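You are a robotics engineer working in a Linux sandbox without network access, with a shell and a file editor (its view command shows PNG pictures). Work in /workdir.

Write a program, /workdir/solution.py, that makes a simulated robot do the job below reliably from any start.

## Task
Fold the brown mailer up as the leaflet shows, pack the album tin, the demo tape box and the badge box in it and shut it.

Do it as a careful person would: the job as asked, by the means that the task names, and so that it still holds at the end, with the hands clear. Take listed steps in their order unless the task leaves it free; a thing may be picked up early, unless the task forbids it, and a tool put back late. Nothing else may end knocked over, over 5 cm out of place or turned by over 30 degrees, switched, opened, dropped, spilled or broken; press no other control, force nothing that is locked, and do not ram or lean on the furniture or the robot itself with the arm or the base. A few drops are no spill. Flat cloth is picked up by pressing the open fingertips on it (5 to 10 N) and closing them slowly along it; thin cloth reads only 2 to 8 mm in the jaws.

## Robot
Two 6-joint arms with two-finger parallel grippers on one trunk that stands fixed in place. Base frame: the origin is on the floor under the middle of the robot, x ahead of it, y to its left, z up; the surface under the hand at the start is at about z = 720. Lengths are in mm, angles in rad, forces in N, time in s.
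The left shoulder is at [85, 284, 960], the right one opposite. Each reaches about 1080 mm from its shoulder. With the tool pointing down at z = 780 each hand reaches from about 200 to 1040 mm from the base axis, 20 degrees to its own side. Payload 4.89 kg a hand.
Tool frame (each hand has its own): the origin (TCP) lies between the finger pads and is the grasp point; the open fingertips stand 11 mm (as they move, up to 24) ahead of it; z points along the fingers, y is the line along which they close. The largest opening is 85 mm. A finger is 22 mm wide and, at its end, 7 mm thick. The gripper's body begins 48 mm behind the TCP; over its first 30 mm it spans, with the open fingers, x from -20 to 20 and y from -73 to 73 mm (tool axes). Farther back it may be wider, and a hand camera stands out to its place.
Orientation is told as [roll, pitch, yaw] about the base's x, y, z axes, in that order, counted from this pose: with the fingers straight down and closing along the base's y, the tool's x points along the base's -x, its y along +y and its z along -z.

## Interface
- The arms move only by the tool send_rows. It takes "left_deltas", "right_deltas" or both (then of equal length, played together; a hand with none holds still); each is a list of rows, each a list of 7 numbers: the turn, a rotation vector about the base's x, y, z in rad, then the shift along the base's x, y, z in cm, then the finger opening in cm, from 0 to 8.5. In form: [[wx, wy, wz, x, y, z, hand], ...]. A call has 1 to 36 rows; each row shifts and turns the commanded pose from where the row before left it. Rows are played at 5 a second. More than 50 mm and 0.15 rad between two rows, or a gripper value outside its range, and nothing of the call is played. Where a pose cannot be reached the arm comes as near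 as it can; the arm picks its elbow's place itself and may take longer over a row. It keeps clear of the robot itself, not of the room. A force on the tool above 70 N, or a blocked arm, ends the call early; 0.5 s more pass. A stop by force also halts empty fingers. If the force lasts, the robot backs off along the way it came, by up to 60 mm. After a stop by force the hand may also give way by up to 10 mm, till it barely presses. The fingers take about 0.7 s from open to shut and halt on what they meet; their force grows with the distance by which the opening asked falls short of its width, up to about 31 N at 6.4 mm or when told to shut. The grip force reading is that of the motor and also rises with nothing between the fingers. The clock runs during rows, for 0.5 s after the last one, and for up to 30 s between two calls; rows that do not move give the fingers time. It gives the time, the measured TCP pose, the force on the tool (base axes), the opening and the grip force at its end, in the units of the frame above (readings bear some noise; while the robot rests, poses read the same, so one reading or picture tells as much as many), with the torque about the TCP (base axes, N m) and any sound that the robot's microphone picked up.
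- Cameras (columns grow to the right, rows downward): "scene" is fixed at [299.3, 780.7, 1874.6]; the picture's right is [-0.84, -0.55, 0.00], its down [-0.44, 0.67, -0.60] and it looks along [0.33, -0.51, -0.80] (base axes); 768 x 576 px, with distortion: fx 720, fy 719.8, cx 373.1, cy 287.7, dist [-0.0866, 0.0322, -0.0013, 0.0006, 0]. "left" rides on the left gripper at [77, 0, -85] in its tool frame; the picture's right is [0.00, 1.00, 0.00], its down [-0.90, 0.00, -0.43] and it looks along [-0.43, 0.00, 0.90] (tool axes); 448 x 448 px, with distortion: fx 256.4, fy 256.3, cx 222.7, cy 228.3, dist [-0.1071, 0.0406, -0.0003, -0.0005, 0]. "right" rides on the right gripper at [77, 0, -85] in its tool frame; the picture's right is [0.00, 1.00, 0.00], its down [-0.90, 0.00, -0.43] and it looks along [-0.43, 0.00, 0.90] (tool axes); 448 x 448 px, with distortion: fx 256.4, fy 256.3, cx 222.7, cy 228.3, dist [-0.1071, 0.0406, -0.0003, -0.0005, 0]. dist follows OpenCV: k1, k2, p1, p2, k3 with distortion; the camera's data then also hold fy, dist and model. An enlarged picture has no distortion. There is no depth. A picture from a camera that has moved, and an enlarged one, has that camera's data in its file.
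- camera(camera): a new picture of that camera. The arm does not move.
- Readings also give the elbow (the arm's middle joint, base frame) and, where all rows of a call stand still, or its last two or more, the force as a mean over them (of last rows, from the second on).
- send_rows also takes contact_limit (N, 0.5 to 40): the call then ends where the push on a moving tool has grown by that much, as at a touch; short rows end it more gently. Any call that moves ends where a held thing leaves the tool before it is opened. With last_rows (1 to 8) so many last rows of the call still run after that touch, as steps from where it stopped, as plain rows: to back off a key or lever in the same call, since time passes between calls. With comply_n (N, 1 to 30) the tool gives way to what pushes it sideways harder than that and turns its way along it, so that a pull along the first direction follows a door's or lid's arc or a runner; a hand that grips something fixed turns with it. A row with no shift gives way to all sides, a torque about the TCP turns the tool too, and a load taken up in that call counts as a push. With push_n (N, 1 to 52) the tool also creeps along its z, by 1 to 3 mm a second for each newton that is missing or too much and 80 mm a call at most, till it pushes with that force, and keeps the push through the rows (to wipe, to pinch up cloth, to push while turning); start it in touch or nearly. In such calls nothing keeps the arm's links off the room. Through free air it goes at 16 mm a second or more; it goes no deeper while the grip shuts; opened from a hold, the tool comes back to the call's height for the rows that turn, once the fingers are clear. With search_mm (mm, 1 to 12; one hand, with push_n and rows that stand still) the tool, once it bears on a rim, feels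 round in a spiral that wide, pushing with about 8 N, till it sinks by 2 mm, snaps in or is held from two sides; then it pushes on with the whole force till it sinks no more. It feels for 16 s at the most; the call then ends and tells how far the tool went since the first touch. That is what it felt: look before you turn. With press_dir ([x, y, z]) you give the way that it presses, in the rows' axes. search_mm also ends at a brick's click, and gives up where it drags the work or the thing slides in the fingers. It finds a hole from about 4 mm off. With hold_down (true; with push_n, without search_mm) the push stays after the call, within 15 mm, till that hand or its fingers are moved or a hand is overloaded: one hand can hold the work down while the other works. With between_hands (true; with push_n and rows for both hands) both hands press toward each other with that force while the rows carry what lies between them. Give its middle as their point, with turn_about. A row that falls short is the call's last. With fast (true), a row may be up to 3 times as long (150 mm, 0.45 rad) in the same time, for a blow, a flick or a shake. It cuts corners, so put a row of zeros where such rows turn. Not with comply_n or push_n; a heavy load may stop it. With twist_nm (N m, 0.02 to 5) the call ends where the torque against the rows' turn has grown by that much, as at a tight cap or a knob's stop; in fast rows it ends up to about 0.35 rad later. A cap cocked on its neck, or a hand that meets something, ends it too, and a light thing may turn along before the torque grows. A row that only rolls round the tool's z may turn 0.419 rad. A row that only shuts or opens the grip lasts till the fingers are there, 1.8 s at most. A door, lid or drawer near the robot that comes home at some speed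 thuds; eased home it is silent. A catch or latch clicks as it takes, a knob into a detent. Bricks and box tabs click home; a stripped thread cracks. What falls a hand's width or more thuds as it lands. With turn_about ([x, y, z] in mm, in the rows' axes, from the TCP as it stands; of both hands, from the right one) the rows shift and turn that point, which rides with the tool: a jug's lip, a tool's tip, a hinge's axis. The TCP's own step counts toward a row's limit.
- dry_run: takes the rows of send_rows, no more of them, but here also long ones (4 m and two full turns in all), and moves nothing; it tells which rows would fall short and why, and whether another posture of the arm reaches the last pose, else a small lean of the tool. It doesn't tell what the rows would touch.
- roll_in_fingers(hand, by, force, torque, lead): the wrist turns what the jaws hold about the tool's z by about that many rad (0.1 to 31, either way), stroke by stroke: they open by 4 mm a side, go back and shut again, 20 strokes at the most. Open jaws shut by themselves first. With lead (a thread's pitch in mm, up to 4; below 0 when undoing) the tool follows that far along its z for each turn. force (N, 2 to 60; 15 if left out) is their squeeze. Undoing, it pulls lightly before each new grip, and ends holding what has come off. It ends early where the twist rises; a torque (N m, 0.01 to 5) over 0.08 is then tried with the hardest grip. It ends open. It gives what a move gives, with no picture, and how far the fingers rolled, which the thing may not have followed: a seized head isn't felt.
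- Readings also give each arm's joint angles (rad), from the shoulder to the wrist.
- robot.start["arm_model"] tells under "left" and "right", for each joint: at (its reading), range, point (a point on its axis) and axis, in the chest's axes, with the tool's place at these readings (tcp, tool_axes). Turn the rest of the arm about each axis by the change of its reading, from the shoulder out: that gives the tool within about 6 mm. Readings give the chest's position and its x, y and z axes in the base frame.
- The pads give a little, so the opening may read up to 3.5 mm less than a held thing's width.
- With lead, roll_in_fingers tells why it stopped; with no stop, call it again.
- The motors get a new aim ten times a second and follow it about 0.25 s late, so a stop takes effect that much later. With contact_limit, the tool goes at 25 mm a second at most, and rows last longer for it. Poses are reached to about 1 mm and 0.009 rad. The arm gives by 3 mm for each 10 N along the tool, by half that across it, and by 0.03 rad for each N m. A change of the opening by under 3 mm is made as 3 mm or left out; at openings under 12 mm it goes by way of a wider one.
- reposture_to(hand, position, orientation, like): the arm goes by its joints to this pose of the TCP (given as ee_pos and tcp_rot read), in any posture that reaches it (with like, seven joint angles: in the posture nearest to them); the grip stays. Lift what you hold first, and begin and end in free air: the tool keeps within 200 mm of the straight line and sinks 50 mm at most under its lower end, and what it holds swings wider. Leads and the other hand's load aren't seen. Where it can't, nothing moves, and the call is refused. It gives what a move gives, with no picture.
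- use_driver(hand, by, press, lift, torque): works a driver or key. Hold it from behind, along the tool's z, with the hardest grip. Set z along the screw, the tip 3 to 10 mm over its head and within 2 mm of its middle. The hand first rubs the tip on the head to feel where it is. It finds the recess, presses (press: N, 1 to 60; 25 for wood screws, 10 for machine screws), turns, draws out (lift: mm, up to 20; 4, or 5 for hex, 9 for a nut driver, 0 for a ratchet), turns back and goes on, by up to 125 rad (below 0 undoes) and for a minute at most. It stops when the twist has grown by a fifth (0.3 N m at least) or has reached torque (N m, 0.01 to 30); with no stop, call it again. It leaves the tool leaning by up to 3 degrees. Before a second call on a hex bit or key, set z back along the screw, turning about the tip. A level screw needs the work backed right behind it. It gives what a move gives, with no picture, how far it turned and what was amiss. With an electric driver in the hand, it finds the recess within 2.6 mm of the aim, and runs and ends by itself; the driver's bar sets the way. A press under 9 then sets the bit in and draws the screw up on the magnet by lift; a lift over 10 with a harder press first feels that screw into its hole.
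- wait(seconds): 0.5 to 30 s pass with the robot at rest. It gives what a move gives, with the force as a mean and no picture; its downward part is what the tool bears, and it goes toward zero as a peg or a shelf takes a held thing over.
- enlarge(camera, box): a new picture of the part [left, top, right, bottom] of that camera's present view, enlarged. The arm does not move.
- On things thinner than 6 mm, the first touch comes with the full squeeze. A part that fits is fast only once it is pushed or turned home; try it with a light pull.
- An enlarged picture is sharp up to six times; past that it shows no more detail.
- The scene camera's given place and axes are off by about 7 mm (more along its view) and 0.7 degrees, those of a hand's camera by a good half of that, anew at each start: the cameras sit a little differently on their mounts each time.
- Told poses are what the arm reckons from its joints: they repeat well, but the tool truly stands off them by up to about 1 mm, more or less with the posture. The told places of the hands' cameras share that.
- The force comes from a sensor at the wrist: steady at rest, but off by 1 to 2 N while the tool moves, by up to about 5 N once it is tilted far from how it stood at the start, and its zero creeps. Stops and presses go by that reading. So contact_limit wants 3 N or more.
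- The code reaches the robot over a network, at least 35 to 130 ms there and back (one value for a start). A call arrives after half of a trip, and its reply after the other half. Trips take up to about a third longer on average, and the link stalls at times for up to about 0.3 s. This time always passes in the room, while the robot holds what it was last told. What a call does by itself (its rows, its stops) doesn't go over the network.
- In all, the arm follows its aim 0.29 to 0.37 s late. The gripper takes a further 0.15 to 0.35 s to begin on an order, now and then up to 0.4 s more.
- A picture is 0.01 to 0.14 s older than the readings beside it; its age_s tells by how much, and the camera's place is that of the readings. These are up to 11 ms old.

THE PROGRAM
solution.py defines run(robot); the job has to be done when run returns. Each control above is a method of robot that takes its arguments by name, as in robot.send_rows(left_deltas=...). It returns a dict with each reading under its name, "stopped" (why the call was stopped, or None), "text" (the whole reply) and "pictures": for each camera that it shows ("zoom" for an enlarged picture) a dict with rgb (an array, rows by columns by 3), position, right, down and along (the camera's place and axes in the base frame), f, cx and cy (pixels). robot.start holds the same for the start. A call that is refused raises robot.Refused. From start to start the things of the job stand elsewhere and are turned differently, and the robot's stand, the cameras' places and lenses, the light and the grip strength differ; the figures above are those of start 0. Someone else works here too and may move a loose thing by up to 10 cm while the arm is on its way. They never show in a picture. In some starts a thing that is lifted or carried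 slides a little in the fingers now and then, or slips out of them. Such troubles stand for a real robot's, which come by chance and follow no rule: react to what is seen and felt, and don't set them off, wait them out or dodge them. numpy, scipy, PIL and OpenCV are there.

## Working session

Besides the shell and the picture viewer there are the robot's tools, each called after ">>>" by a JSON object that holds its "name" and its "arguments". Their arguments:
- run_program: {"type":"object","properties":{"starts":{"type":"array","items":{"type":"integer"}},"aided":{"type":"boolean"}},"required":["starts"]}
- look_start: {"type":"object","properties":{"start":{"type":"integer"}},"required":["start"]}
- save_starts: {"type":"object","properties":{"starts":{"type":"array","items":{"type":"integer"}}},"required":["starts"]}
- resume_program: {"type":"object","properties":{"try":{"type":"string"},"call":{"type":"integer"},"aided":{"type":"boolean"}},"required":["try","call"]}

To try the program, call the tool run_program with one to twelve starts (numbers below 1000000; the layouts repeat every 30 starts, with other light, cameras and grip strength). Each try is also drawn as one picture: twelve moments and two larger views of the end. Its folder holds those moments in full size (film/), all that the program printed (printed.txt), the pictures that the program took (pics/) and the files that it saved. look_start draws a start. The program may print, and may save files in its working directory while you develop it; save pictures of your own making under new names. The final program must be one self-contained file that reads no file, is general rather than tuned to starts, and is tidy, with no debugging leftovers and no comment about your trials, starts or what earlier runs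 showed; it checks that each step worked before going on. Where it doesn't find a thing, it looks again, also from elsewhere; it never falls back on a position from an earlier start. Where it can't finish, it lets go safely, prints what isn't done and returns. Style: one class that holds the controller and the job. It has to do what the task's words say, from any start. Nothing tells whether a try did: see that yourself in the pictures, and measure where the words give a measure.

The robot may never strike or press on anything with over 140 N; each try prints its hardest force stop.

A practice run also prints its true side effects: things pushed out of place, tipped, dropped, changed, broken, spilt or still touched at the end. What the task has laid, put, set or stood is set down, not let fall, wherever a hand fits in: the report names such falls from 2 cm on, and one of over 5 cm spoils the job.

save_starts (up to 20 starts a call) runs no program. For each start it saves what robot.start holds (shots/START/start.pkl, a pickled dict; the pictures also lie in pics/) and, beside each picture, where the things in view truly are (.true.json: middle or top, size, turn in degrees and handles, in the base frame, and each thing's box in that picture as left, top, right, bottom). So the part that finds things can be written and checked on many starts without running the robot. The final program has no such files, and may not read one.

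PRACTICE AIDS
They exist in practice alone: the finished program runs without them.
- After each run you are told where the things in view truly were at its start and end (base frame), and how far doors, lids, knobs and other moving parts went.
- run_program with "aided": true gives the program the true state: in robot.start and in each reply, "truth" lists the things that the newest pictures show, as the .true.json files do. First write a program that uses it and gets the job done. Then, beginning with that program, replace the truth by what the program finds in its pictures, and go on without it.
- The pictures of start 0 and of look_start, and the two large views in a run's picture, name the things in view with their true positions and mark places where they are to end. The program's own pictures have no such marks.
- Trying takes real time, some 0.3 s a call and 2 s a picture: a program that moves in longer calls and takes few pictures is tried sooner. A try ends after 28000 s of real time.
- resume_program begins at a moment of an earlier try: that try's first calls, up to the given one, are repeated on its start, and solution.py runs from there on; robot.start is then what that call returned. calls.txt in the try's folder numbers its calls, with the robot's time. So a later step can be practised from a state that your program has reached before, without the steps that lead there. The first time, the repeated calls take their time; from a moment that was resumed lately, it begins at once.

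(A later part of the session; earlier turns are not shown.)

```bash
cd /workdir && cat job.py && cat dev.py && cat exp.py && cat mk.sh last.sh
```

```text
import re
from itertools import product

import numpy as np
import cv2
from scipy.spatial.transform import Rotation

HANDS = ("left", "right")
SIDE = {"left": -1, "right": 1}
OTHER = {"left": "right", "right": "left"}
ARM_FOOT = {"left": np.array([60, 420, 960]), "right": np.array([60, -420, 960])}
EX, EY, EZ = np.eye(3)
DOWN = np.diag([-1.0, 1.0, -1.0])
TABLE = 720.0
ITEMS = {"album tin": (89, 53), "demo tape box": (75, 56), "badge box": (66, 46)}
ITEM_HEIGHT = 16


def unit(v):
    v = np.asarray(v, float)
    return v / np.linalg.norm(v)


def rigid(R=np.eye(3), p=(0, 0, 0)):
    T = np.eye(4)
    T[:3, :3], T[:3, 3] = R, p
    return T


def shift(x=0.0, y=0.0, z=0.0):
    return rigid(p=(x, y, z))


def turn(axis, deg, about=(0, 0, 0)):
    R = Rotation.from_rotvec(unit(axis) * np.radians(deg)).as_matrix()
    return rigid(R, np.asarray(about, float) - R @ about)


def apply(T, points):
    return np.asarray(points, float) @ T[:3, :3].T + T[:3, 3]


def tool(point, z, x, at=(0, 0, 0)):
    """Tool pose with its z and (roughly) its x as given and its own point `at` on `point`."""
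    z = unit(z)
    y = unit(np.cross(z, x))
    R = np.c_[np.cross(y, z), y, z]
    return rigid(R, np.asarray(point, float) - R @ at)


def delta(A, B):
    """Rotation vector and shift that take pose A to pose B."""
    return np.r_[Rotation.from_matrix(B[:3, :3] @ A[:3, :3].T).as_rotvec(), B[:3, 3] - A[:3, 3]]


def between(A, B, part):
    d = delta(A, B) * part
    return rigid(Rotation.from_rotvec(d[:3]).as_matrix() @ A[:3, :3], A[:3, 3] + d[3:])


def sin(deg):
    return np.sin(np.radians(deg))


def cos(deg):
    return np.cos(np.radians(deg))


def reach(opening):
    """How far the fingertips stand ahead of the TCP."""
    return np.sqrt(57 ** 2 - (opening / 2 - 5.5) ** 2) - 32.8


def poke(point, normal, z, x):
    """Pose of the shut fingertips, lying against a plane at `point` from the side of its `normal`."""
    T = tool(point, z, x, (0, 0, reach(0)))
    n = T[:3, :3].T @ normal
    return shift(*(np.asarray(normal) * (11 * abs(n[0]) + 7 * abs(n[1])))) @ T


def front(angle):
    return turn(-EX, angle, (0, -61.3, 1.5))


def back(angle):
    return turn(EX, angle, (0, 61.3, 1.5))


def lid(wall, angle):
    return back(wall) @ turn(EX, angle, (0, 133.6, 1.5))


def ear(wall, side, angle):
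    return wall @ turn((0, -side, 0), angle, (90 * side, 0, 1.5))


def flap(lean, angle):
    return lid(89, lean - 89) @ turn(EX, angle, (0, 254, 1.5))


def posture(hand, T):
    """How far the arm is stretched (817 is straight) and how far the wrist is rolled, in degrees, at this pose."""
    wrist = T[:3, 3] - 242 * T[:3, 2] - ARM_FOOT[hand]
    heading = np.arctan2(wrist[1], wrist[0]) - SIDE[hand] * np.arcsin(min(1, 134 / np.hypot(*wrist[:2])))
    out = np.array([np.cos(heading), np.sin(heading), 0])
    link = unit(np.cross(T[:3, 2], np.cross(EZ, out)))
    wrist -= 100 * link
    return np.hypot(wrist @ out, wrist[2]), np.degrees(np.arctan2(link @ T[:3, 1], -link @ T[:3, 0]))


class Job:
    def __init__(self, robot):
        self.robot = robot
        self.last = robot.start
        self.pose = {h: self.measured(h) for h in HANDS}
        self.grip = {h: min(85.0, self.last[h + "_width"]) for h in HANDS}

    def note(self, reply):
        if "left_ee_pos" in reply:
            self.last = reply
        return reply

    def measured(self, hand):
        R = Rotation.from_euler("xyz", self.last[hand + "_tcp_rot"]).as_matrix()
        return rigid(R @ DOWN, self.last[hand + "_ee_pos"])

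    def move(self, paths, step=45.0, spin=0.14, resumes=5, **options):
        """Plays {hand: [(pose, opening), ...]}; the hands reach their n-th waypoints together."""
        track = {h: [(self.pose[h], self.grip[h])] for h in paths}
        for k in range(max(len(p) for p in paths.values())):
            legs = {}
            for h, path in paths.items():
                (A, g0), (B, g1) = track[h][-1], path[k] if k < len(path) else (None, None)
                legs[h] = (A, A if B is None else B, g0, g0 if g1 is None else g1)
            n = int(np.ceil(max(1, *(np.linalg.norm(row[:3]) / spin for row in (delta(*l[:2]) for l in legs.values())),
                                *(np.linalg.norm(delta(*l[:2])[3:]) / step for l in legs.values()))))
            for h, (A, B, g0, g1) in legs.items():
                track[h] += [(between(A, B, i / n), g0 + (g1 - g0) * i / n) for i in range(1, n + 1)]
        count = len(next(iter(track.values())))
        for a in range(1, count, 36):
            args = {}
            for h in paths:
                args[h + "_deltas"] = []
                for T, g in track[h][a:a + 36]:
                    row = delta(self.pose[h], T)
                    args[h + "_deltas"].append([float(v) for v in (*row[:3], *(row[3:] / 10), g / 10)])
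                    self.pose[h], self.grip[h] = T, g
            stopped = self.note(self.robot.send_rows(**args, **options))["stopped"]
            if stopped:
                for h in paths:
                    self.pose[h] = self.measured(h)
                row = re.search(r"row (\d+)", stopped)
                if "left the tool" in stopped and row and resumes:
                    rest = min(a + int(row.group(1)) - 1, count - 1)
                    return self.move({h: track[h][rest:] for h in paths}, step * 1.01, spin * 1.01, resumes - 1, **options)
                return stopped
        return None

    def lift(self, hands, height):
        goal = {h: [(shift(z=height) @ self.pose[h], None)] for h in hands}
        if self.move(goal):
            self.move(goal)
        for h in hands:
            self.pose[h] = self.measured(h)

    def go(self, hand, *path, **options):
        return self.move({hand: list(path)}, **options)

    def travel(self, hand, goal, opening=None, height=0):
        """Moves over to `goal`, no lower than `height` on the way, turning the wrist the way that its range allows."""
        ends = [shift(z=max(0, TABLE + height - T[2, 3])) @ T for T in (self.pose[hand], goal)]
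        rolls = [posture(hand, T)[1] for T in ends]
        plain = [T @ turn(EZ, -roll) for T, roll in zip(ends, rolls)]
        way = [between(*plain, k) @ turn(EZ, np.interp(k, (0, 1), rolls)) for k in (0.25, 0.5, 0.75)]
        return self.go(hand, *[(T, opening) for T in (ends[0], *way, ends[1], goal)])

    def press(self, hand, force, path, **options):
        stopped = self.go(hand, *path, push_n=force, press_dir=[0, 0, -1], **options)
        self.pose[hand] = self.measured(hand)
        return stopped

    def wall_grip(self, hand, angle):
        """Pinch on the front wall, in the mailer's frame."""
        s = SIDE[hand]
        return front(angle) @ tool((s * 50, -116, 1.5), (-s * sin(25), cos(25), 0), s * EX)

    def slide_blank(self, goal):
        """Cages the flat blank by two opposite inner corners and slides it toward `goal`."""
        way = [between(self.box, goal, k / 20) for k in range(21)]
        best = (-1,)
        for corner in ((-1, 1), (1, 1), (-1, -1), (1, -1)):
            spots = {h: -SIDE[h] * np.array([*corner, 0]) * (154, 73, 0) for h in HANDS}
            count = 0
            for T in way:
                at = {h: apply(T, spots[h]) for h in HANDS}
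                if at["left"][1] < at["right"][1] or any(np.hypot(*(at[h] - ARM_FOOT[h])[:2]) > 890 for h in HANDS):
                    break
                count += 1
            if count > best[0]:
                best = (count, spots)
        count, spots = best
        facing = -EY if way[count // 2][0, 1] > 0 else EY

        def tip(hand, T, gap, height):
            return T @ tool(spots[hand] + np.sign(spots[hand]) * gap + height * EZ, -EZ, facing, (0, 0, reach(0))), 0

        self.move({h: [tip(h, self.box, 14, 80), tip(h, self.box, 14, 8)] for h in HANDS})
        self.move({h: [tip(h, self.box, 14, 0.4), tip(h, self.box, 14, 0.4), tip(h, self.box, 2.5, 0.4)] for h in HANDS}, step=8)
        self.log("caged")
        self.move({h: [tip(h, T, 2.5, 0.4) for T in way[2:count:2]] for h in HANDS}, step=12, spin=0.07)
        self.box = way[(count - 1) // 2 * 2]
        self.log("slid")
        self.move({h: [tip(h, self.box, 6, 0.4), tip(h, self.box, 6, 90)] for h in HANDS})
        self.log("off")

    def hold_base(self):
        hold = poke((20, 30, 3), EZ, (0, -sin(28), -cos(28)), -EY)
        self.go("left", (shift(z=60) @ self.box @ hold, 0), (shift(z=3) @ self.box @ hold, 0))
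        self.press("left", 20, [(None, None)] * 5, hold_down=True)
        self.log("pressed")

    def fold_front(self):
        def stick(angle, radius=58):
            T = front(angle)
            return self.box @ poke(apply(T, (32, -61.3 - radius, 0)), -T[:3, 2], (0, sin(40), -cos(40)), -EY)
        ready = shift(*(-35 * self.box[:3, 1])) @ stick(-5, 68)
        self.go("right", (shift(z=90) @ ready, 0), (ready, 0))
        self.go("right", (stick(-2, 68), 0), step=12)
        self.log("under")
        self.go("right", *[(stick(a, np.interp(a, (0, 70), (68, 57))), 0) for a in (8, 20, 32, 44, 56, 68, 80, 92, 104, 116, 128)])
        self.go("right", *[(stick(a), 0) for a in (140, 150, 158, 166, 174, 179, 183, 183)]); self.log("front")
        
        self.go("right", *[(stick(a), 0) for a in (165, 145, 125, 105, 85, 65)], (shift(z=70) @ stick(55), 0))
        self.log("rest")

    def take_wall(self, hand, angle, opening=40):
        grip = self.box @ self.wall_grip(hand, angle)
        self.go(hand, (grip @ shift(z=-55), opening), (grip, opening))
        self.go(hand, (None, 0))
        self.hold = self.wall_grip(hand, angle)
        self.log("pinched")

    def let_go(self, hand, opening=30, away=60):
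        self.go(hand, (None, opening))
        self.go(hand, (self.pose[hand] @ shift(z=-away), None))

    def carry(self, box):
        """The holder's waypoint that puts the mailer at `box`."""
        return box @ self.hold, None

    def fold_back(self):
        def rolled(deg):
            return self.box @ turn(EY, deg, (147, 0, 0))

        def wing(wall, lean, roll=0, at=(-124, 208), skew=0):
            return rolled(roll) @ lid(wall, lean - wall) @ tool((*at, 1.5), (cos(skew), -sin(skew), 0), EY), None

        self.lift(["left"], 130)
        ready = wing(0, 0, 22)[0] @ shift(z=-60)
        self.go("left", (self.box @ tool((-170, 120, 200), (1, 0, -1), (1, 0, 1)), 70), (shift(z=30) @ ready, 70))
        self.go("right", self.carry(rolled(22)), spin=0.08)
        self.log("rolled")
        self.go("left", (ready, 70), wing(0, 0, 22))
        self.go("left", (None, 0))
        self.log("wing")
        way = [(a, np.interp(a, (0, 80, 140), (0, 80, 98)), np.interp(a, (10, 80), (22, 0))) for a in range(10, 141, 10)]
        self.move({"left": [wing(*w) for w in way], "right": [self.carry(rolled(w[2])) for w in way]})
        self.log("back")
        self.go("left", wing(125, 92), wing(110, 86), wing(92, 82))
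        self.go("left", (None, 18))
        self.go("left", wing(92, 82, 0, (-112, 240), 8), wing(92, 82, 0, (-80, 250), 12))
        self.go("left", (None, 0))
        self.log("back rest")
        self.go("left", (shift(z=-8) @ self.pose["left"], None), step=2, contact_limit=4)
        self.hold = np.linalg.inv(self.box) @ self.pose["left"]
        self.log("down")
        self.let_go("right")
        self.log("level"); self.shot()

    def fold_ears(self, hand):
        s = SIDE[hand]
        for wall, row in ((back(90), 1), (front(83), -1)):
            def stick(angle, off=(0, 0, 0)):
                T = ear(wall, s, angle)
                radius, height = np.interp(angle, (0, 60), (48, 42)), np.interp(angle, (-60, 70), (25, 17))
                skew = np.interp(angle, (-60, 90), (-20, 20))
                z = (-s * cos(40) * cos(skew), row * cos(40) * sin(skew), -sin(40))
                point = apply(T, (s * (90 + radius), row * (61.3 + height), 0))
                return self.box @ shift(*off) @ poke(point, -T[:3, 2], z, -EY), 0
            self.go(hand, stick(-60, (s * 70, row * 25, 25)), stick(-60, (0, row * 12, 0)),
                    *[stick(a) for a in (-50, -25, 0, 20, 40, 60, 80, 100, 120, 135, 150, 160, 170, 170)])
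            self.log("ear")
            self.go(hand, *[stick(a) for a in (145, 120, 95, 70)], stick(70, (s * 70, 0, 25)))
            self.log("ear rest")

    def push_front(self, hand):
        def stick(angle, off=(0, 0, 0)):
            T = front(angle)
            return self.box @ shift(*off) @ poke(apply(T, (SIDE[hand] * 60, -120, 0)), -T[:3, 2], (-0.5 * SIDE[hand], 0.5, -0.7), -EY), 0
        self.go(hand, stick(60, (SIDE[hand] * 70, 0, 30)), stick(60), stick(80), stick(94), stick(94))
        self.log("pushed")
        self.go(hand, stick(60), stick(60, (SIDE[hand] * 70, 0, 30)))
        self.log("front rest")

    def fold_side(self, hand, pivot):
        s, holder = SIDE[hand], OTHER[hand]

        def jaws(out, height, slope, opening):
            """The edge of the fingertip that works the inner wall at that place, the tool sloping inward."""
            T = tool((s * out, 0, height), (-s * cos(slope), 0, -sin(slope)), -EY)
            upper = np.sign(T[:3, 1] @ (-s, 0, 1))
            return self.box @ T @ shift(0, -upper * opening / 2, -reach(opening)), opening

        def wedge(bend):
            """One fingertip on the outer wall and one on the inner wall, which is bent over by `bend`."""
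            inner = np.array([93.2, 74.7]) + 6.3 * np.array([-sin(bend / 2), cos(bend / 2)])
            inner += np.interp(bend, (80, 140), (46, 60)) * np.array([-sin(bend), cos(bend)]) + 1.5 * np.array([cos(bend), sin(bend)])
            inner[1] = max(inner[1], np.interp(bend, (156, 180), (19, 22)))
            span = inner - (94.7, np.interp(bend, (0, 80, 140, 160, 180), (43, 27, 15, 16, 21.5)))
            inner[0] -= np.interp(bend, (50, 90), (-1, 1.5))
            return jaws(*inner, max(22, np.degrees(np.arctan2(-span[0], span[1]))), min(85, np.linalg.norm(span)))

        self.move({holder: [self.carry(self.box @ turn(EY, -s * np.degrees(95 / (250 + pivot)), (-s * pivot, 0, 0)))], hand: [jaws(275, 70, 33, 0)]})
        self.go(hand, jaws(275, 34, 33, 0), jaws(220, 34, 33, 0))
        self.log("under")
        self.move({holder: [self.carry(self.box)], hand: [jaws(205, 55, 33, 0), jaws(175, 90, 26, 0), jaws(145, 116, 22, 0)]}, step=20)
        self.go(hand, *[jaws(145, 116, 22, w) for w in (20, 40, 60, 85, 85)])
        self.log("opened")
        self.go(hand, *[wedge(b) for b in range(6, 151, 6)], step=15)
        self.log("bend 150")
        for a in (150, 160, 170):
            self.go(hand, *[wedge(a + b) for b in (2.5, 5, 7.5, 10)])
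            self.log(f"bend {a + 10}")
        self.go(hand, (None, 0))
        self.log("shut")
        self.seat(hand)

    def astride(self, hand, height):
        return tool((SIDE[hand] * 90.3, 0, height), -EZ, -EY)

    def seat(self, hand):
        """Pinches the double wall so that its tabs stand over their slots and pushes them home with the palm."""
        self.go(hand, (None, 15))
        self.go(hand, (self.box @ self.astride(hand, 33), None))
        self.go(hand, (None, 0))
        self.go(hand, (self.box @ self.astride(hand, 17), None), step=6)
        self.log("palm")
        self.go(hand, (self.box @ self.astride(hand, 33), None), (None, 15))
        self.go(hand, (self.box @ self.astride(hand, 18), None), step=3, contact_limit=16)
        self.log("palm open")
        self.go(hand, (self.box @ self.astride(hand, 45), 20))
        self.log("seated")

    def take_side(self, hand):
        self.hold = self.astride(hand, 45)
        self.go(hand, (None, 0))
        self.log("side held")

    def choose_grasp(self, item, size):
        """The most upright pinch that the right arm reaches, in the item's frame, its width and whether it is upright."""
        choices = []
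        for quarter in range(4):
            length, width = size[::-1] if quarter % 2 else size
            for tilt, skew, camera, short in product((0, 10, 20, 30, 40, 50), (0, -12, 12, -22, 22), (-1, 1), (0, 1)):
                if width + 0.8 * abs(skew) > 76 or (camera < 0 and tilt > 20) or (not tilt and (skew or short)):
                    continue
                tip = (-short * (length / 2 - 16) + 8 * sin(tilt), 0, 3 + 11 * sin(tilt))
                grasp = turn(EZ, 90 * quarter + skew) @ tool(tip, (sin(tilt), 0, -cos(tilt)), camera * EX, (0, 0, reach(width)))
                stretch, roll = posture("right", item @ grasp)
                cost = tilt + abs(skew) + 8 * short + (width - size[1]) + abs(roll) / 20
                cost += 20 * max(0, stretch - 804) + 20 * max(0, abs(roll) - 160)
                choices.append((cost, grasp, width, not tilt))
        return min(choices, key=lambda choice: choice[0])[1:]

    def set_down(self, pose, width):
        self.go("right", (shift(z=6) @ pose, None))
        self.go("right", (shift(z=-6) @ pose, None), step=3, contact_limit=4)
        self.log("set")
        self.go("right", (None, min(85, width + 14)))
        self.lift(["right"], 110)

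    def pack(self, name, level):
        gate = self.box @ tool((230, -20, 130), -EZ, -EY)
        for _ in range(3):
            item = self.find(name)
            grasp, width, upright = self.choose_grasp(item, ITEMS[name])
            self.travel("right", gate, 85)
            self.travel("right", shift(z=70) @ item @ grasp, 85, 130)
            self.shot("right")
            self.go("right", (item @ grasp, None))
            self.go("right", (None, 0))
            self.log("gripped")
            self.lift(["right"], 110)
            self.note(self.robot.wait(seconds=0.5)); self.log(f"lifted {self.last['right_wrist_force']}")
            self.travel("right", gate, None)
            if upright:
                place = self.box @ tool((0, 4, 6 + level * ITEM_HEIGHT), -EZ, -EY, (0, 0, reach(width)))
                self.travel("right", shift(z=100 - level * ITEM_HEIGHT) @ place, None, 130)
                self.set_down(place, width)
                self.shot("right")
                return
            place = rigid(item[:3, :3], apply(self.box, (190, -10, 0))) @ grasp
            self.travel("right", shift(z=40) @ place, None, 90)
            self.set_down(place, width)

    def flap_grip(self, hand, lean, angle):
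        s = SIDE[hand]
        return self.box @ flap(lean, angle) @ tool((s * 25, 298, 1.5), (-s * sin(28), -cos(28), 0), s * EX)

    def take_flap(self, hand, lean, angle):
        grip = self.flap_grip(hand, lean, angle)
        self.travel(hand, grip @ shift(z=-75), 75, 200)
        self.go(hand, (grip, None))
        self.go(hand, (None, 0))
        self.log("flap held")

    def fold_flap(self, place):
        self.hold = shift(y=-28) @ self.astride("right", 55)
        self.travel("right", self.box @ shift(z=70) @ self.hold, 60)
        self.go("right", self.carry(self.box))
        self.go("right", (None, 0))
        self.go("right", self.carry(shift(z=1) @ place), self.carry(place), step=10)
        self.box = place
        self.log("placed")
        self.take_flap("left", 78, 6)
        way = ((76, 25), (70, 45), (62, 65), (55, 85), (50, 102), (48, 116), (48, 116))
        self.go("left", *[(self.flap_grip("left", *w), None) for w in way])
        self.log("flap")
        self.go("left", *[(self.flap_grip("left", *w), None) for w in ((56, 95), (66, 72), (75, 54))])
        self.log("flap rest")
        self.let_go("right", 30, 70)

    def fold_wing(self, hand):
        s = SIDE[hand]
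        plane = self.box @ lid(89, -14)

        def stick(angle, off=(0, 0, 0)):
            T = turn((0, -s, 0), angle, (82.2 * s, 0, 1.5))
            skew = np.interp(angle, (0, 180), (-5, 35))
            z = (-s * cos(28) * cos(skew), -sin(28), -cos(28) * sin(skew))
            return plane @ shift(*off) @ poke(apply(T, (s * 126, 189, 0)), -T[:3, 2], z, EZ), 0

        self.travel(hand, stick(-20, (s * 80, 20, 0))[0], 0, 150)
        self.go(hand, *[stick(a) for a in (-20, 0, 20, 40, 60, 80, 100, 120, 140, 155, 170, 177, 181, 181)])
        self.log("wing")
        self.go(hand, *[stick(a) for a in (160, 135, 110, 80)], stick(80, (s * 80, 20, 0)))
        self.log("wing rest")

    def rest(self, hand, opening=None):
        """Takes the hand to its waiting place beside the box."""
        return self.travel(hand, self.box @ tool((SIDE[hand] * 235, -50, 170), -EZ, -EY), opening)

    def square_up(self, hand):
        """Pinches the front wall, which draws the box back to where it is reckoned to be."""
        grip = self.box @ tool((SIDE[hand] * 55, -61.3, 62), -EZ, SIDE[hand] * EX)
        self.travel(hand, shift(z=50) @ grip, 75)
        self.go(hand, (grip, None))
        self.go(hand, (None, 30), (None, 15), (None, 0))
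        self.log("squared")
        self.let_go(hand)

    def flap_stick(self, lean, angle, away=0, across=40):
        slant = max(-12, 168 - lean - angle)
        flat = self.box @ flap(lean, angle) @ tool((across, 298, -away), EZ, -EX, (0, 0, reach(0)))
        return flat @ turn(-EX, slant, (0, -7 * np.sign(slant), reach(0))), 0

    def lid_stick(self, lean, off=(0, 0, 0)):
        T = lid(90, lean - 90)
        z = (-0.6, np.interp(lean, (125, 180), (-0.3, 0)), np.interp(lean, (125, 180), (-0.7, -0.9)))
        return self.box @ shift(*off) @ poke(apply(T, (36, 215, 0)), -T[:3, 2], z, -EY), 0

    def crease_lid(self):
        def guide(lean, angle, away=0):
            over = lean + angle - 180
            flat = self.box @ flap(lean, angle) @ tool((-15, 288, -away), EZ, -EX, (0, 0, reach(0)))
            return flat @ turn(-EX, max(8, -12 - over), (0, -7, reach(0))), 0

        self.rest("right", 0)
        self.travel("right", self.lid_stick(112, (130, 15, 50))[0], 0)
        self.travel("left", guide(72, 52, 30)[0], 0, 280)
        self.go("left", *[guide(*w) for w in ((76, 56), (86, 63), (97, 71), (108, 77), (119, 83))], step=12); self.log("forward (119,83)")
        self.go("right", self.lid_stick(106, (15, 5, 10)), self.lid_stick(112), self.lid_stick(122))
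        self.go("left", guide(122, 65), guide(122, 54, 10), guide(122, 50, 30)); self.log("forward (122,56)")
        self.go("right", *[self.lid_stick(lean) for lean in (*range(128, 171, 6), 170)]); self.log("forward (170,56)")
        self.go("right", *[self.lid_stick(lean) for lean in range(162, 113, -8)]); self.log("forward (130,56)")

    def tuck(self):
        def backstop(*off):
            z = (-cos(42) * cos(24), -cos(42) * sin(24), -sin(42))
            return self.box @ shift(*off) @ poke((58, 64, 25), EY, z, -EY), 0

        self.go("right", backstop(15, 20, 110), backstop(10, 15, 15), backstop()); self.log("stop")
        self.go("left", self.flap_stick(128, 54, 30))
        for w in ((130, 56), (137, 65), (141, 76), (141, 88), (140, 100), (140, 111), (145, 113), (150, 112), (154, 111)):
            self.go("left", self.flap_stick(*w), step=12); self.log(f"bent {w}")
            if w in ((140, 111), (154, 111)): self.shot()
        self.go("right", backstop(10, 15, 15), backstop(15, 20, 110), self.lid_stick(140), self.lid_stick(148), self.lid_stick(155)); self.log("on lid")
        self.go("left", self.flap_stick(155, 102), self.flap_stick(153, 100, 12), self.flap_stick(145, 100, 50)); self.log("left")
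        self.go("right", *[self.lid_stick(lean) for lean in range(160, 179, 3)])
        self.log("lowered")
        self.go("right", self.lid_stick(180, (0, 0, -14)), step=3, contact_limit=10)
        self.log(f"pressed {self.last['right_ee_pos']}")
        self.lift(["right"], 90)
        self.log("shut"); self.shot()


import pickle
SHORT = {'front wall':'F','back wall':'B','left front ear':'lfe','right front ear':'rfe','left back ear':'lbe','right back ear':'rbe','left outer wall':'Lo','right outer wall':'Ro','left wall top':'Lt','right wall top':'Rt','left inner wall':'Li','right inner wall':'Ri','lid':'lid','left lid wing':'lw','right lid wing':'rw','tuck flap':'tk'}
class Dev(Job):
    def __init__(s, robot):
        s.truth = {}; s.seen = {}; super().__init__(robot); s.f = open('log.txt', 'w'); s.note(robot.start)
        if 'brown mailer' in s.truth: s.box = s.truebox()
        s.n = 0
        if STATE:
            for k, v in pickle.loads(bytes.fromhex(STATE)).items(): setattr(s, k, v)
    def note(s, r):
        s.n = getattr(s, 'n', 0) + 1
        for t in r.get('truth', None) or []: s.truth[t['name']] = t
        if r.get('stopped') and hasattr(s, 'f'): print('   STOP', r['stopped'][:150], file=s.f, flush=True)
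        if hasattr(s, 'f'):
            for l in r.get('text', '').split('\n'):
                if any(w in l for w in ('sound', 'short', 'heard')): print('   |', l[:150], file=s.f, flush=True)
        return super().note(r)
    def truebox(s):
        t = s.truth['brown mailer']; return shift(t['centre'][0], t['centre'][1], 720) @ turn(EZ, t['yaw'])
    def log(s, tag=''):
        r = s.last; o = f"#{s.n} {tag} t{r['t']:.0f}"; B = getattr(s, 'box', np.eye(4)); Bi = np.linalg.inv(B)
        fm = lambda v: ','.join(f'{x:.0f}' for x in v)
        for h in HANDS:
            T = s.measured(h); F = B[:3, :3].T @ r[h + '_wrist_force']
            e = np.linalg.norm(T[:3, 3] - s.pose[h][:3, 3])
            if np.linalg.norm(F) > 2.5: o += f" {h[0].upper()}F[{fm(F)}]"
            if e > 1.5: o += f" {h[0].upper()}err{e:.0f}"
            if abs(r[h + '_width'] - s.grip[h]) > (2 if s.grip[h] else 3.5) or (s.grip[h] < 30 and .3 < r[h + '_width'] < 2.2): o += f" {h[0].upper()}w{r[h+'_width']:.1f}"
        for t in r.get('truth', []):
            if t['name'] == 'brown mailer':
                o += f" M[{fm(apply(Bi, t['centre']))}],{t['yaw']:.0f},{t['tilt']}"
            if t['name'] in ITEMS:
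                p = apply(Bi, t['centre']).round()
                if np.abs(p - s.seen.get(t['name'], 0)).max() > 1.5: o += f" {t['name'][:5]}[{fm(p)}],{t['yaw']:.0f},{t['tilt']}"; s.seen[t['name']] = p
            k = SHORT.get(t['name'][13:])
            if k and abs(t['now'] - s.seen.get(k, 0)) > 0.9: o += f" {k}={t['now']:.0f}"; s.seen[k] = t['now']
        print(o, file=s.f, flush=True)
        with open('states.txt', 'a') as g: print(s.n, pickle.dumps({k: v for k, v in vars(s).items() if k not in ('robot', 'last', 'f', 'sc')}).hex(), file=g)
    def find(s, name):
        t = s.truth[name]; return shift(t['centre'][0], t['centre'][1], 720) @ turn(EZ, t['yaw'])
    def bad(s, **k):
        return any(not lo <= s.seen.get(n, 0) <= hi for n, (lo, hi) in k.items())
    def shot(s, cam='scene', at=(0, 30, 60), half=170):
        if cam != 'scene': return s.note(s.robot.camera(camera=cam))
        if not hasattr(s, 'sc'):
            s.sc = s.robot.start['pictures'].get('scene') or s.note(s.robot.camera(camera='scene'))['pictures']['scene']
        c = s.sc
        q = np.array([c['right'], c['down'], c['along']]) @ (apply(s.box, at) - c['position'])
        u, v = c['f'] * q[0] / q[2] + c['cx'], c['f'] * q[1] / q[2] + c['cy']; k = half * c['f'] / q[2]
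        return s.note(s.robot.enlarge(camera='scene', box=[int(max(0,u - k * 4 / 3)), int(max(0,v - k)), int(min(767,u + k * 4 / 3)), int(min(575,v + k))]))




def run(robot):
    j = Dev(robot)
    j.truth.update({n: dict(name=n, centre=c, yaw=y) for n, c, y in (('album tin', (639, -85), 43), ('demo tape box', (808, -11), -162), ('badge box', (939, -36), -79)) if n not in j.truth})
    j.rest('left', 75)
    j.seat('right'); j.lift(['right'], 85)
    for k, n in enumerate(ITEMS): j.pack(n, k)
    j.log('packed')
    j.fold_flap(shift(690, 215, 720) @ turn(EZ, -90))
    j.rest('right', 0); j.fold_wing('right')
    j.let_go('left', 60, 90); j.rest('left', 0); j.log('rest')
    j.take_flap('right', 75, 54); j.fold_wing('left'); j.rest('left')
    j.let_go('right', 60, 90); j.log('rest')
    if 'truth' in j.last and j.bad(tk=(40, 70)): return
    j.square_up('right')
    j.crease_lid(); j.tuck()
    j.rest('right'); j.travel('left', j.box @ tool((0, -70, 160), -EZ, -EY), 85, 200); j.shot('left')
    j.note(robot.wait(seconds=5)); j.log('later')
cat job.py dev.py exp.py > solution.py
if [ -n "$1" ]; then echo "STATE = '$(grep "^$2 " runs/$1_*/states.txt | tail -1 | cut -d' ' -f2)'" >> solution.py; else echo "STATE = ''" >> solution.py; fi
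d=$(ls -d runs/* | sort | tail -1); echo $d; cat $d/log.txt; ls $d/pics | grep png | tr '\n' ' '
```

```bash
cd /workdir; ls; ls runs | tail -5
```

```text
base.py
dev.py
exp.py
exp_lid.py
full.py
geo.py
job.py
last.sh
lay.py
log.txt
mk.sh
mock.py
mont.py
pics
runs
shots
solution.py
start0
t1.py
t2.py
t3.py
tmp
util.py
030_start0
031_start0
032_start0
033_start0
034_start0
```

```bash
cd /workdir && sed -i 's/tool((across, 298, -away), EZ, -EX/tool((across, 296, -away), EZ, -EX/' job.py && sh mk.sh 025 72 && echo ok
```

```text
ok
```

>>> {"name": "resume_program", "arguments": {"try": "025_start0", "call": 72, "aided": true}}

```text
start 0: the program ran to its end; ended at 402 s after 129 calls; force stops 6, the hardest at 92 N; side effects: none; picture: runs/035_start0/film.png
truly, at the start (base frame, mm): brown mailer middle [718.0, 236.0, 721.0], turned -103.0 degrees; album tin middle [639.0, -85.0, 728.0], turned 43.0 degrees; brown mailer inside top [721.0, 235.0, 723.0], turned -103.0 degrees; demo tape box middle [808.0, -11.0, 728.0], turned -162.0 degrees; badge box middle [939.0, -36.0, 728.0], turned -79.0 degrees; brown mailer left front ear middle [651.0, 373.0, 721.0], turned to -0.0 degrees (shut 90.0, open 0.0); red-dot key middle [678.0, -305.0, 730.0], turned -87.0 degrees; brown mailer front wall middle [623.0, 259.0, 721.0], turned to 0.0 degrees (shut 90.0, open 0.0); brown mailer right inner wall middle [669.0, 33.0, 721.0], turned to 0.0 degrees (shut 90.0, open 0.0); black-dot key middle [673.0, -370.0, 730.0], turned -92.0 degrees; brown mailer right wall top middle [678.0, 71.0, 721.0], turned to 0.0 degrees (shut 90.0, open 0.0); brown mailer left outer wall middle [748.0, 362.0, 721.0], turned to 0.0 degrees (shut 90.0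, open 0.0); purple-dot key middle [848.0, -305.0, 730.0], turned -88.0 degrees; brown mailer right front ear middle [596.0, 144.0, 721.0], turned to -0.0 degrees (shut 90.0, open 0.0); brown mailer left wall top middle [757.0, 401.0, 721.0], turned to 0.0 degrees (shut 90.0, open 0.0); brown mailer left inner wall middle [766.0, 439.0, 721.0], turned to 0.0 degrees (shut 90.0, open 0.0)
truly, at the end (base frame, mm): brown mailer middle [704.0, 200.0, 721.0], turned -104.0 degrees; album tin middle [643.0, -89.0, 728.0], turned 35.0 degrees; demo tape box middle [715.0, 194.0, 731.0], turned 163.0 degrees; brown mailer tuck flap middle [637.0, 217.0, 856.0], turned to 49.1 degrees (shut 90.0, open 0.0); brown mailer lid middle [715.0, 198.0, 829.0], turned to 53.6 degrees (shut 90.0, open 0.0); brown mailer front wall middle [645.0, 215.0, 758.0], turned to 90.9 degrees (shut 90.0, open 0.0); brown mailer right lid wing middle [680.0, 122.0, 807.0], turned to 90.8 degrees (shut 90.0, open 0.0); brown mailer left lid wing middle [720.0, 281.0, 807.0], turned to 90.5 degrees (shut 90.0, open 0.0); brown mailer right wall top middle [682.0, 113.0, 795.0], turned to 84.4 degrees (shut 90.0, open 0.0); brown mailer left wall top middle [726.0, 288.0, 795.0], turned to 83.2 degrees (shut 90.0, open 0.0); brown mailer left front ear middle [694.0, 296.0, 756.0], turned to 89.6 degrees (shut 90.0, open 0.0); brown mailer right inner wall middle [683.0, 117.0, 759.0], turned to 95.1 degrees (shut 90.0, open 0.0); brown mailer right outer wall middle [682.0, 110.0, 758.0], turned to 89.7 degrees (shut 90.0, open 0.0); brown mailer left inner wall middle [725.0, 284.0, 759.0], turned to 96.2 degrees (shut 90.0, open 0.0); brown mailer left outer wall middle [727.0, 291.0, 758.0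], turned to 89.7 degrees (shut 90.0, open 0.0); brown mailer back wall middle [763.0, 186.0, 758.0], turned to 91.0 degrees (shut 90.0, open 0.0)
truly, parts that move: brown mailer left front ear turns from 90 (shut) to 0 (open) degrees: -0 at the start, -0 to 89.6 on the way, 89.6 at the end; brown mailer front wall turns from 90 (shut) to 0 (open) degrees: 0 at the start, 0 to 91.1 on the way, 90.9 at the end; brown mailer right inner wall turns from 90 (shut) to 0 (open) degrees: 0 at the start, 0 to 109.6 on the way, 95.1 at the end; brown mailer right wall top turns from 90 (shut) to 0 (open) degrees: 0 at the start, 0 to 86 on the way, 84.4 at the end; brown mailer left outer wall turns from 90 (shut) to 0 (open) degrees: 0 at the start, 0 to 89.7 on the way, 89.7 at the end; brown mailer right front ear turns from 90 (shut) to 0 (open) degrees: -0 at the start, -0 to 89.6 on the way, 89.6 at the end; brown mailer left wall top turns from 90 (shut) to 0 (open) degrees: 0 at the start, 0 to 83.3 on the way, 83.2 at the end; brown mailer left inner wall turns from 90 (shut) to 0 (open) degrees: 0 at the start, 0 to 96.2 on the way, 96.2 at the end
```

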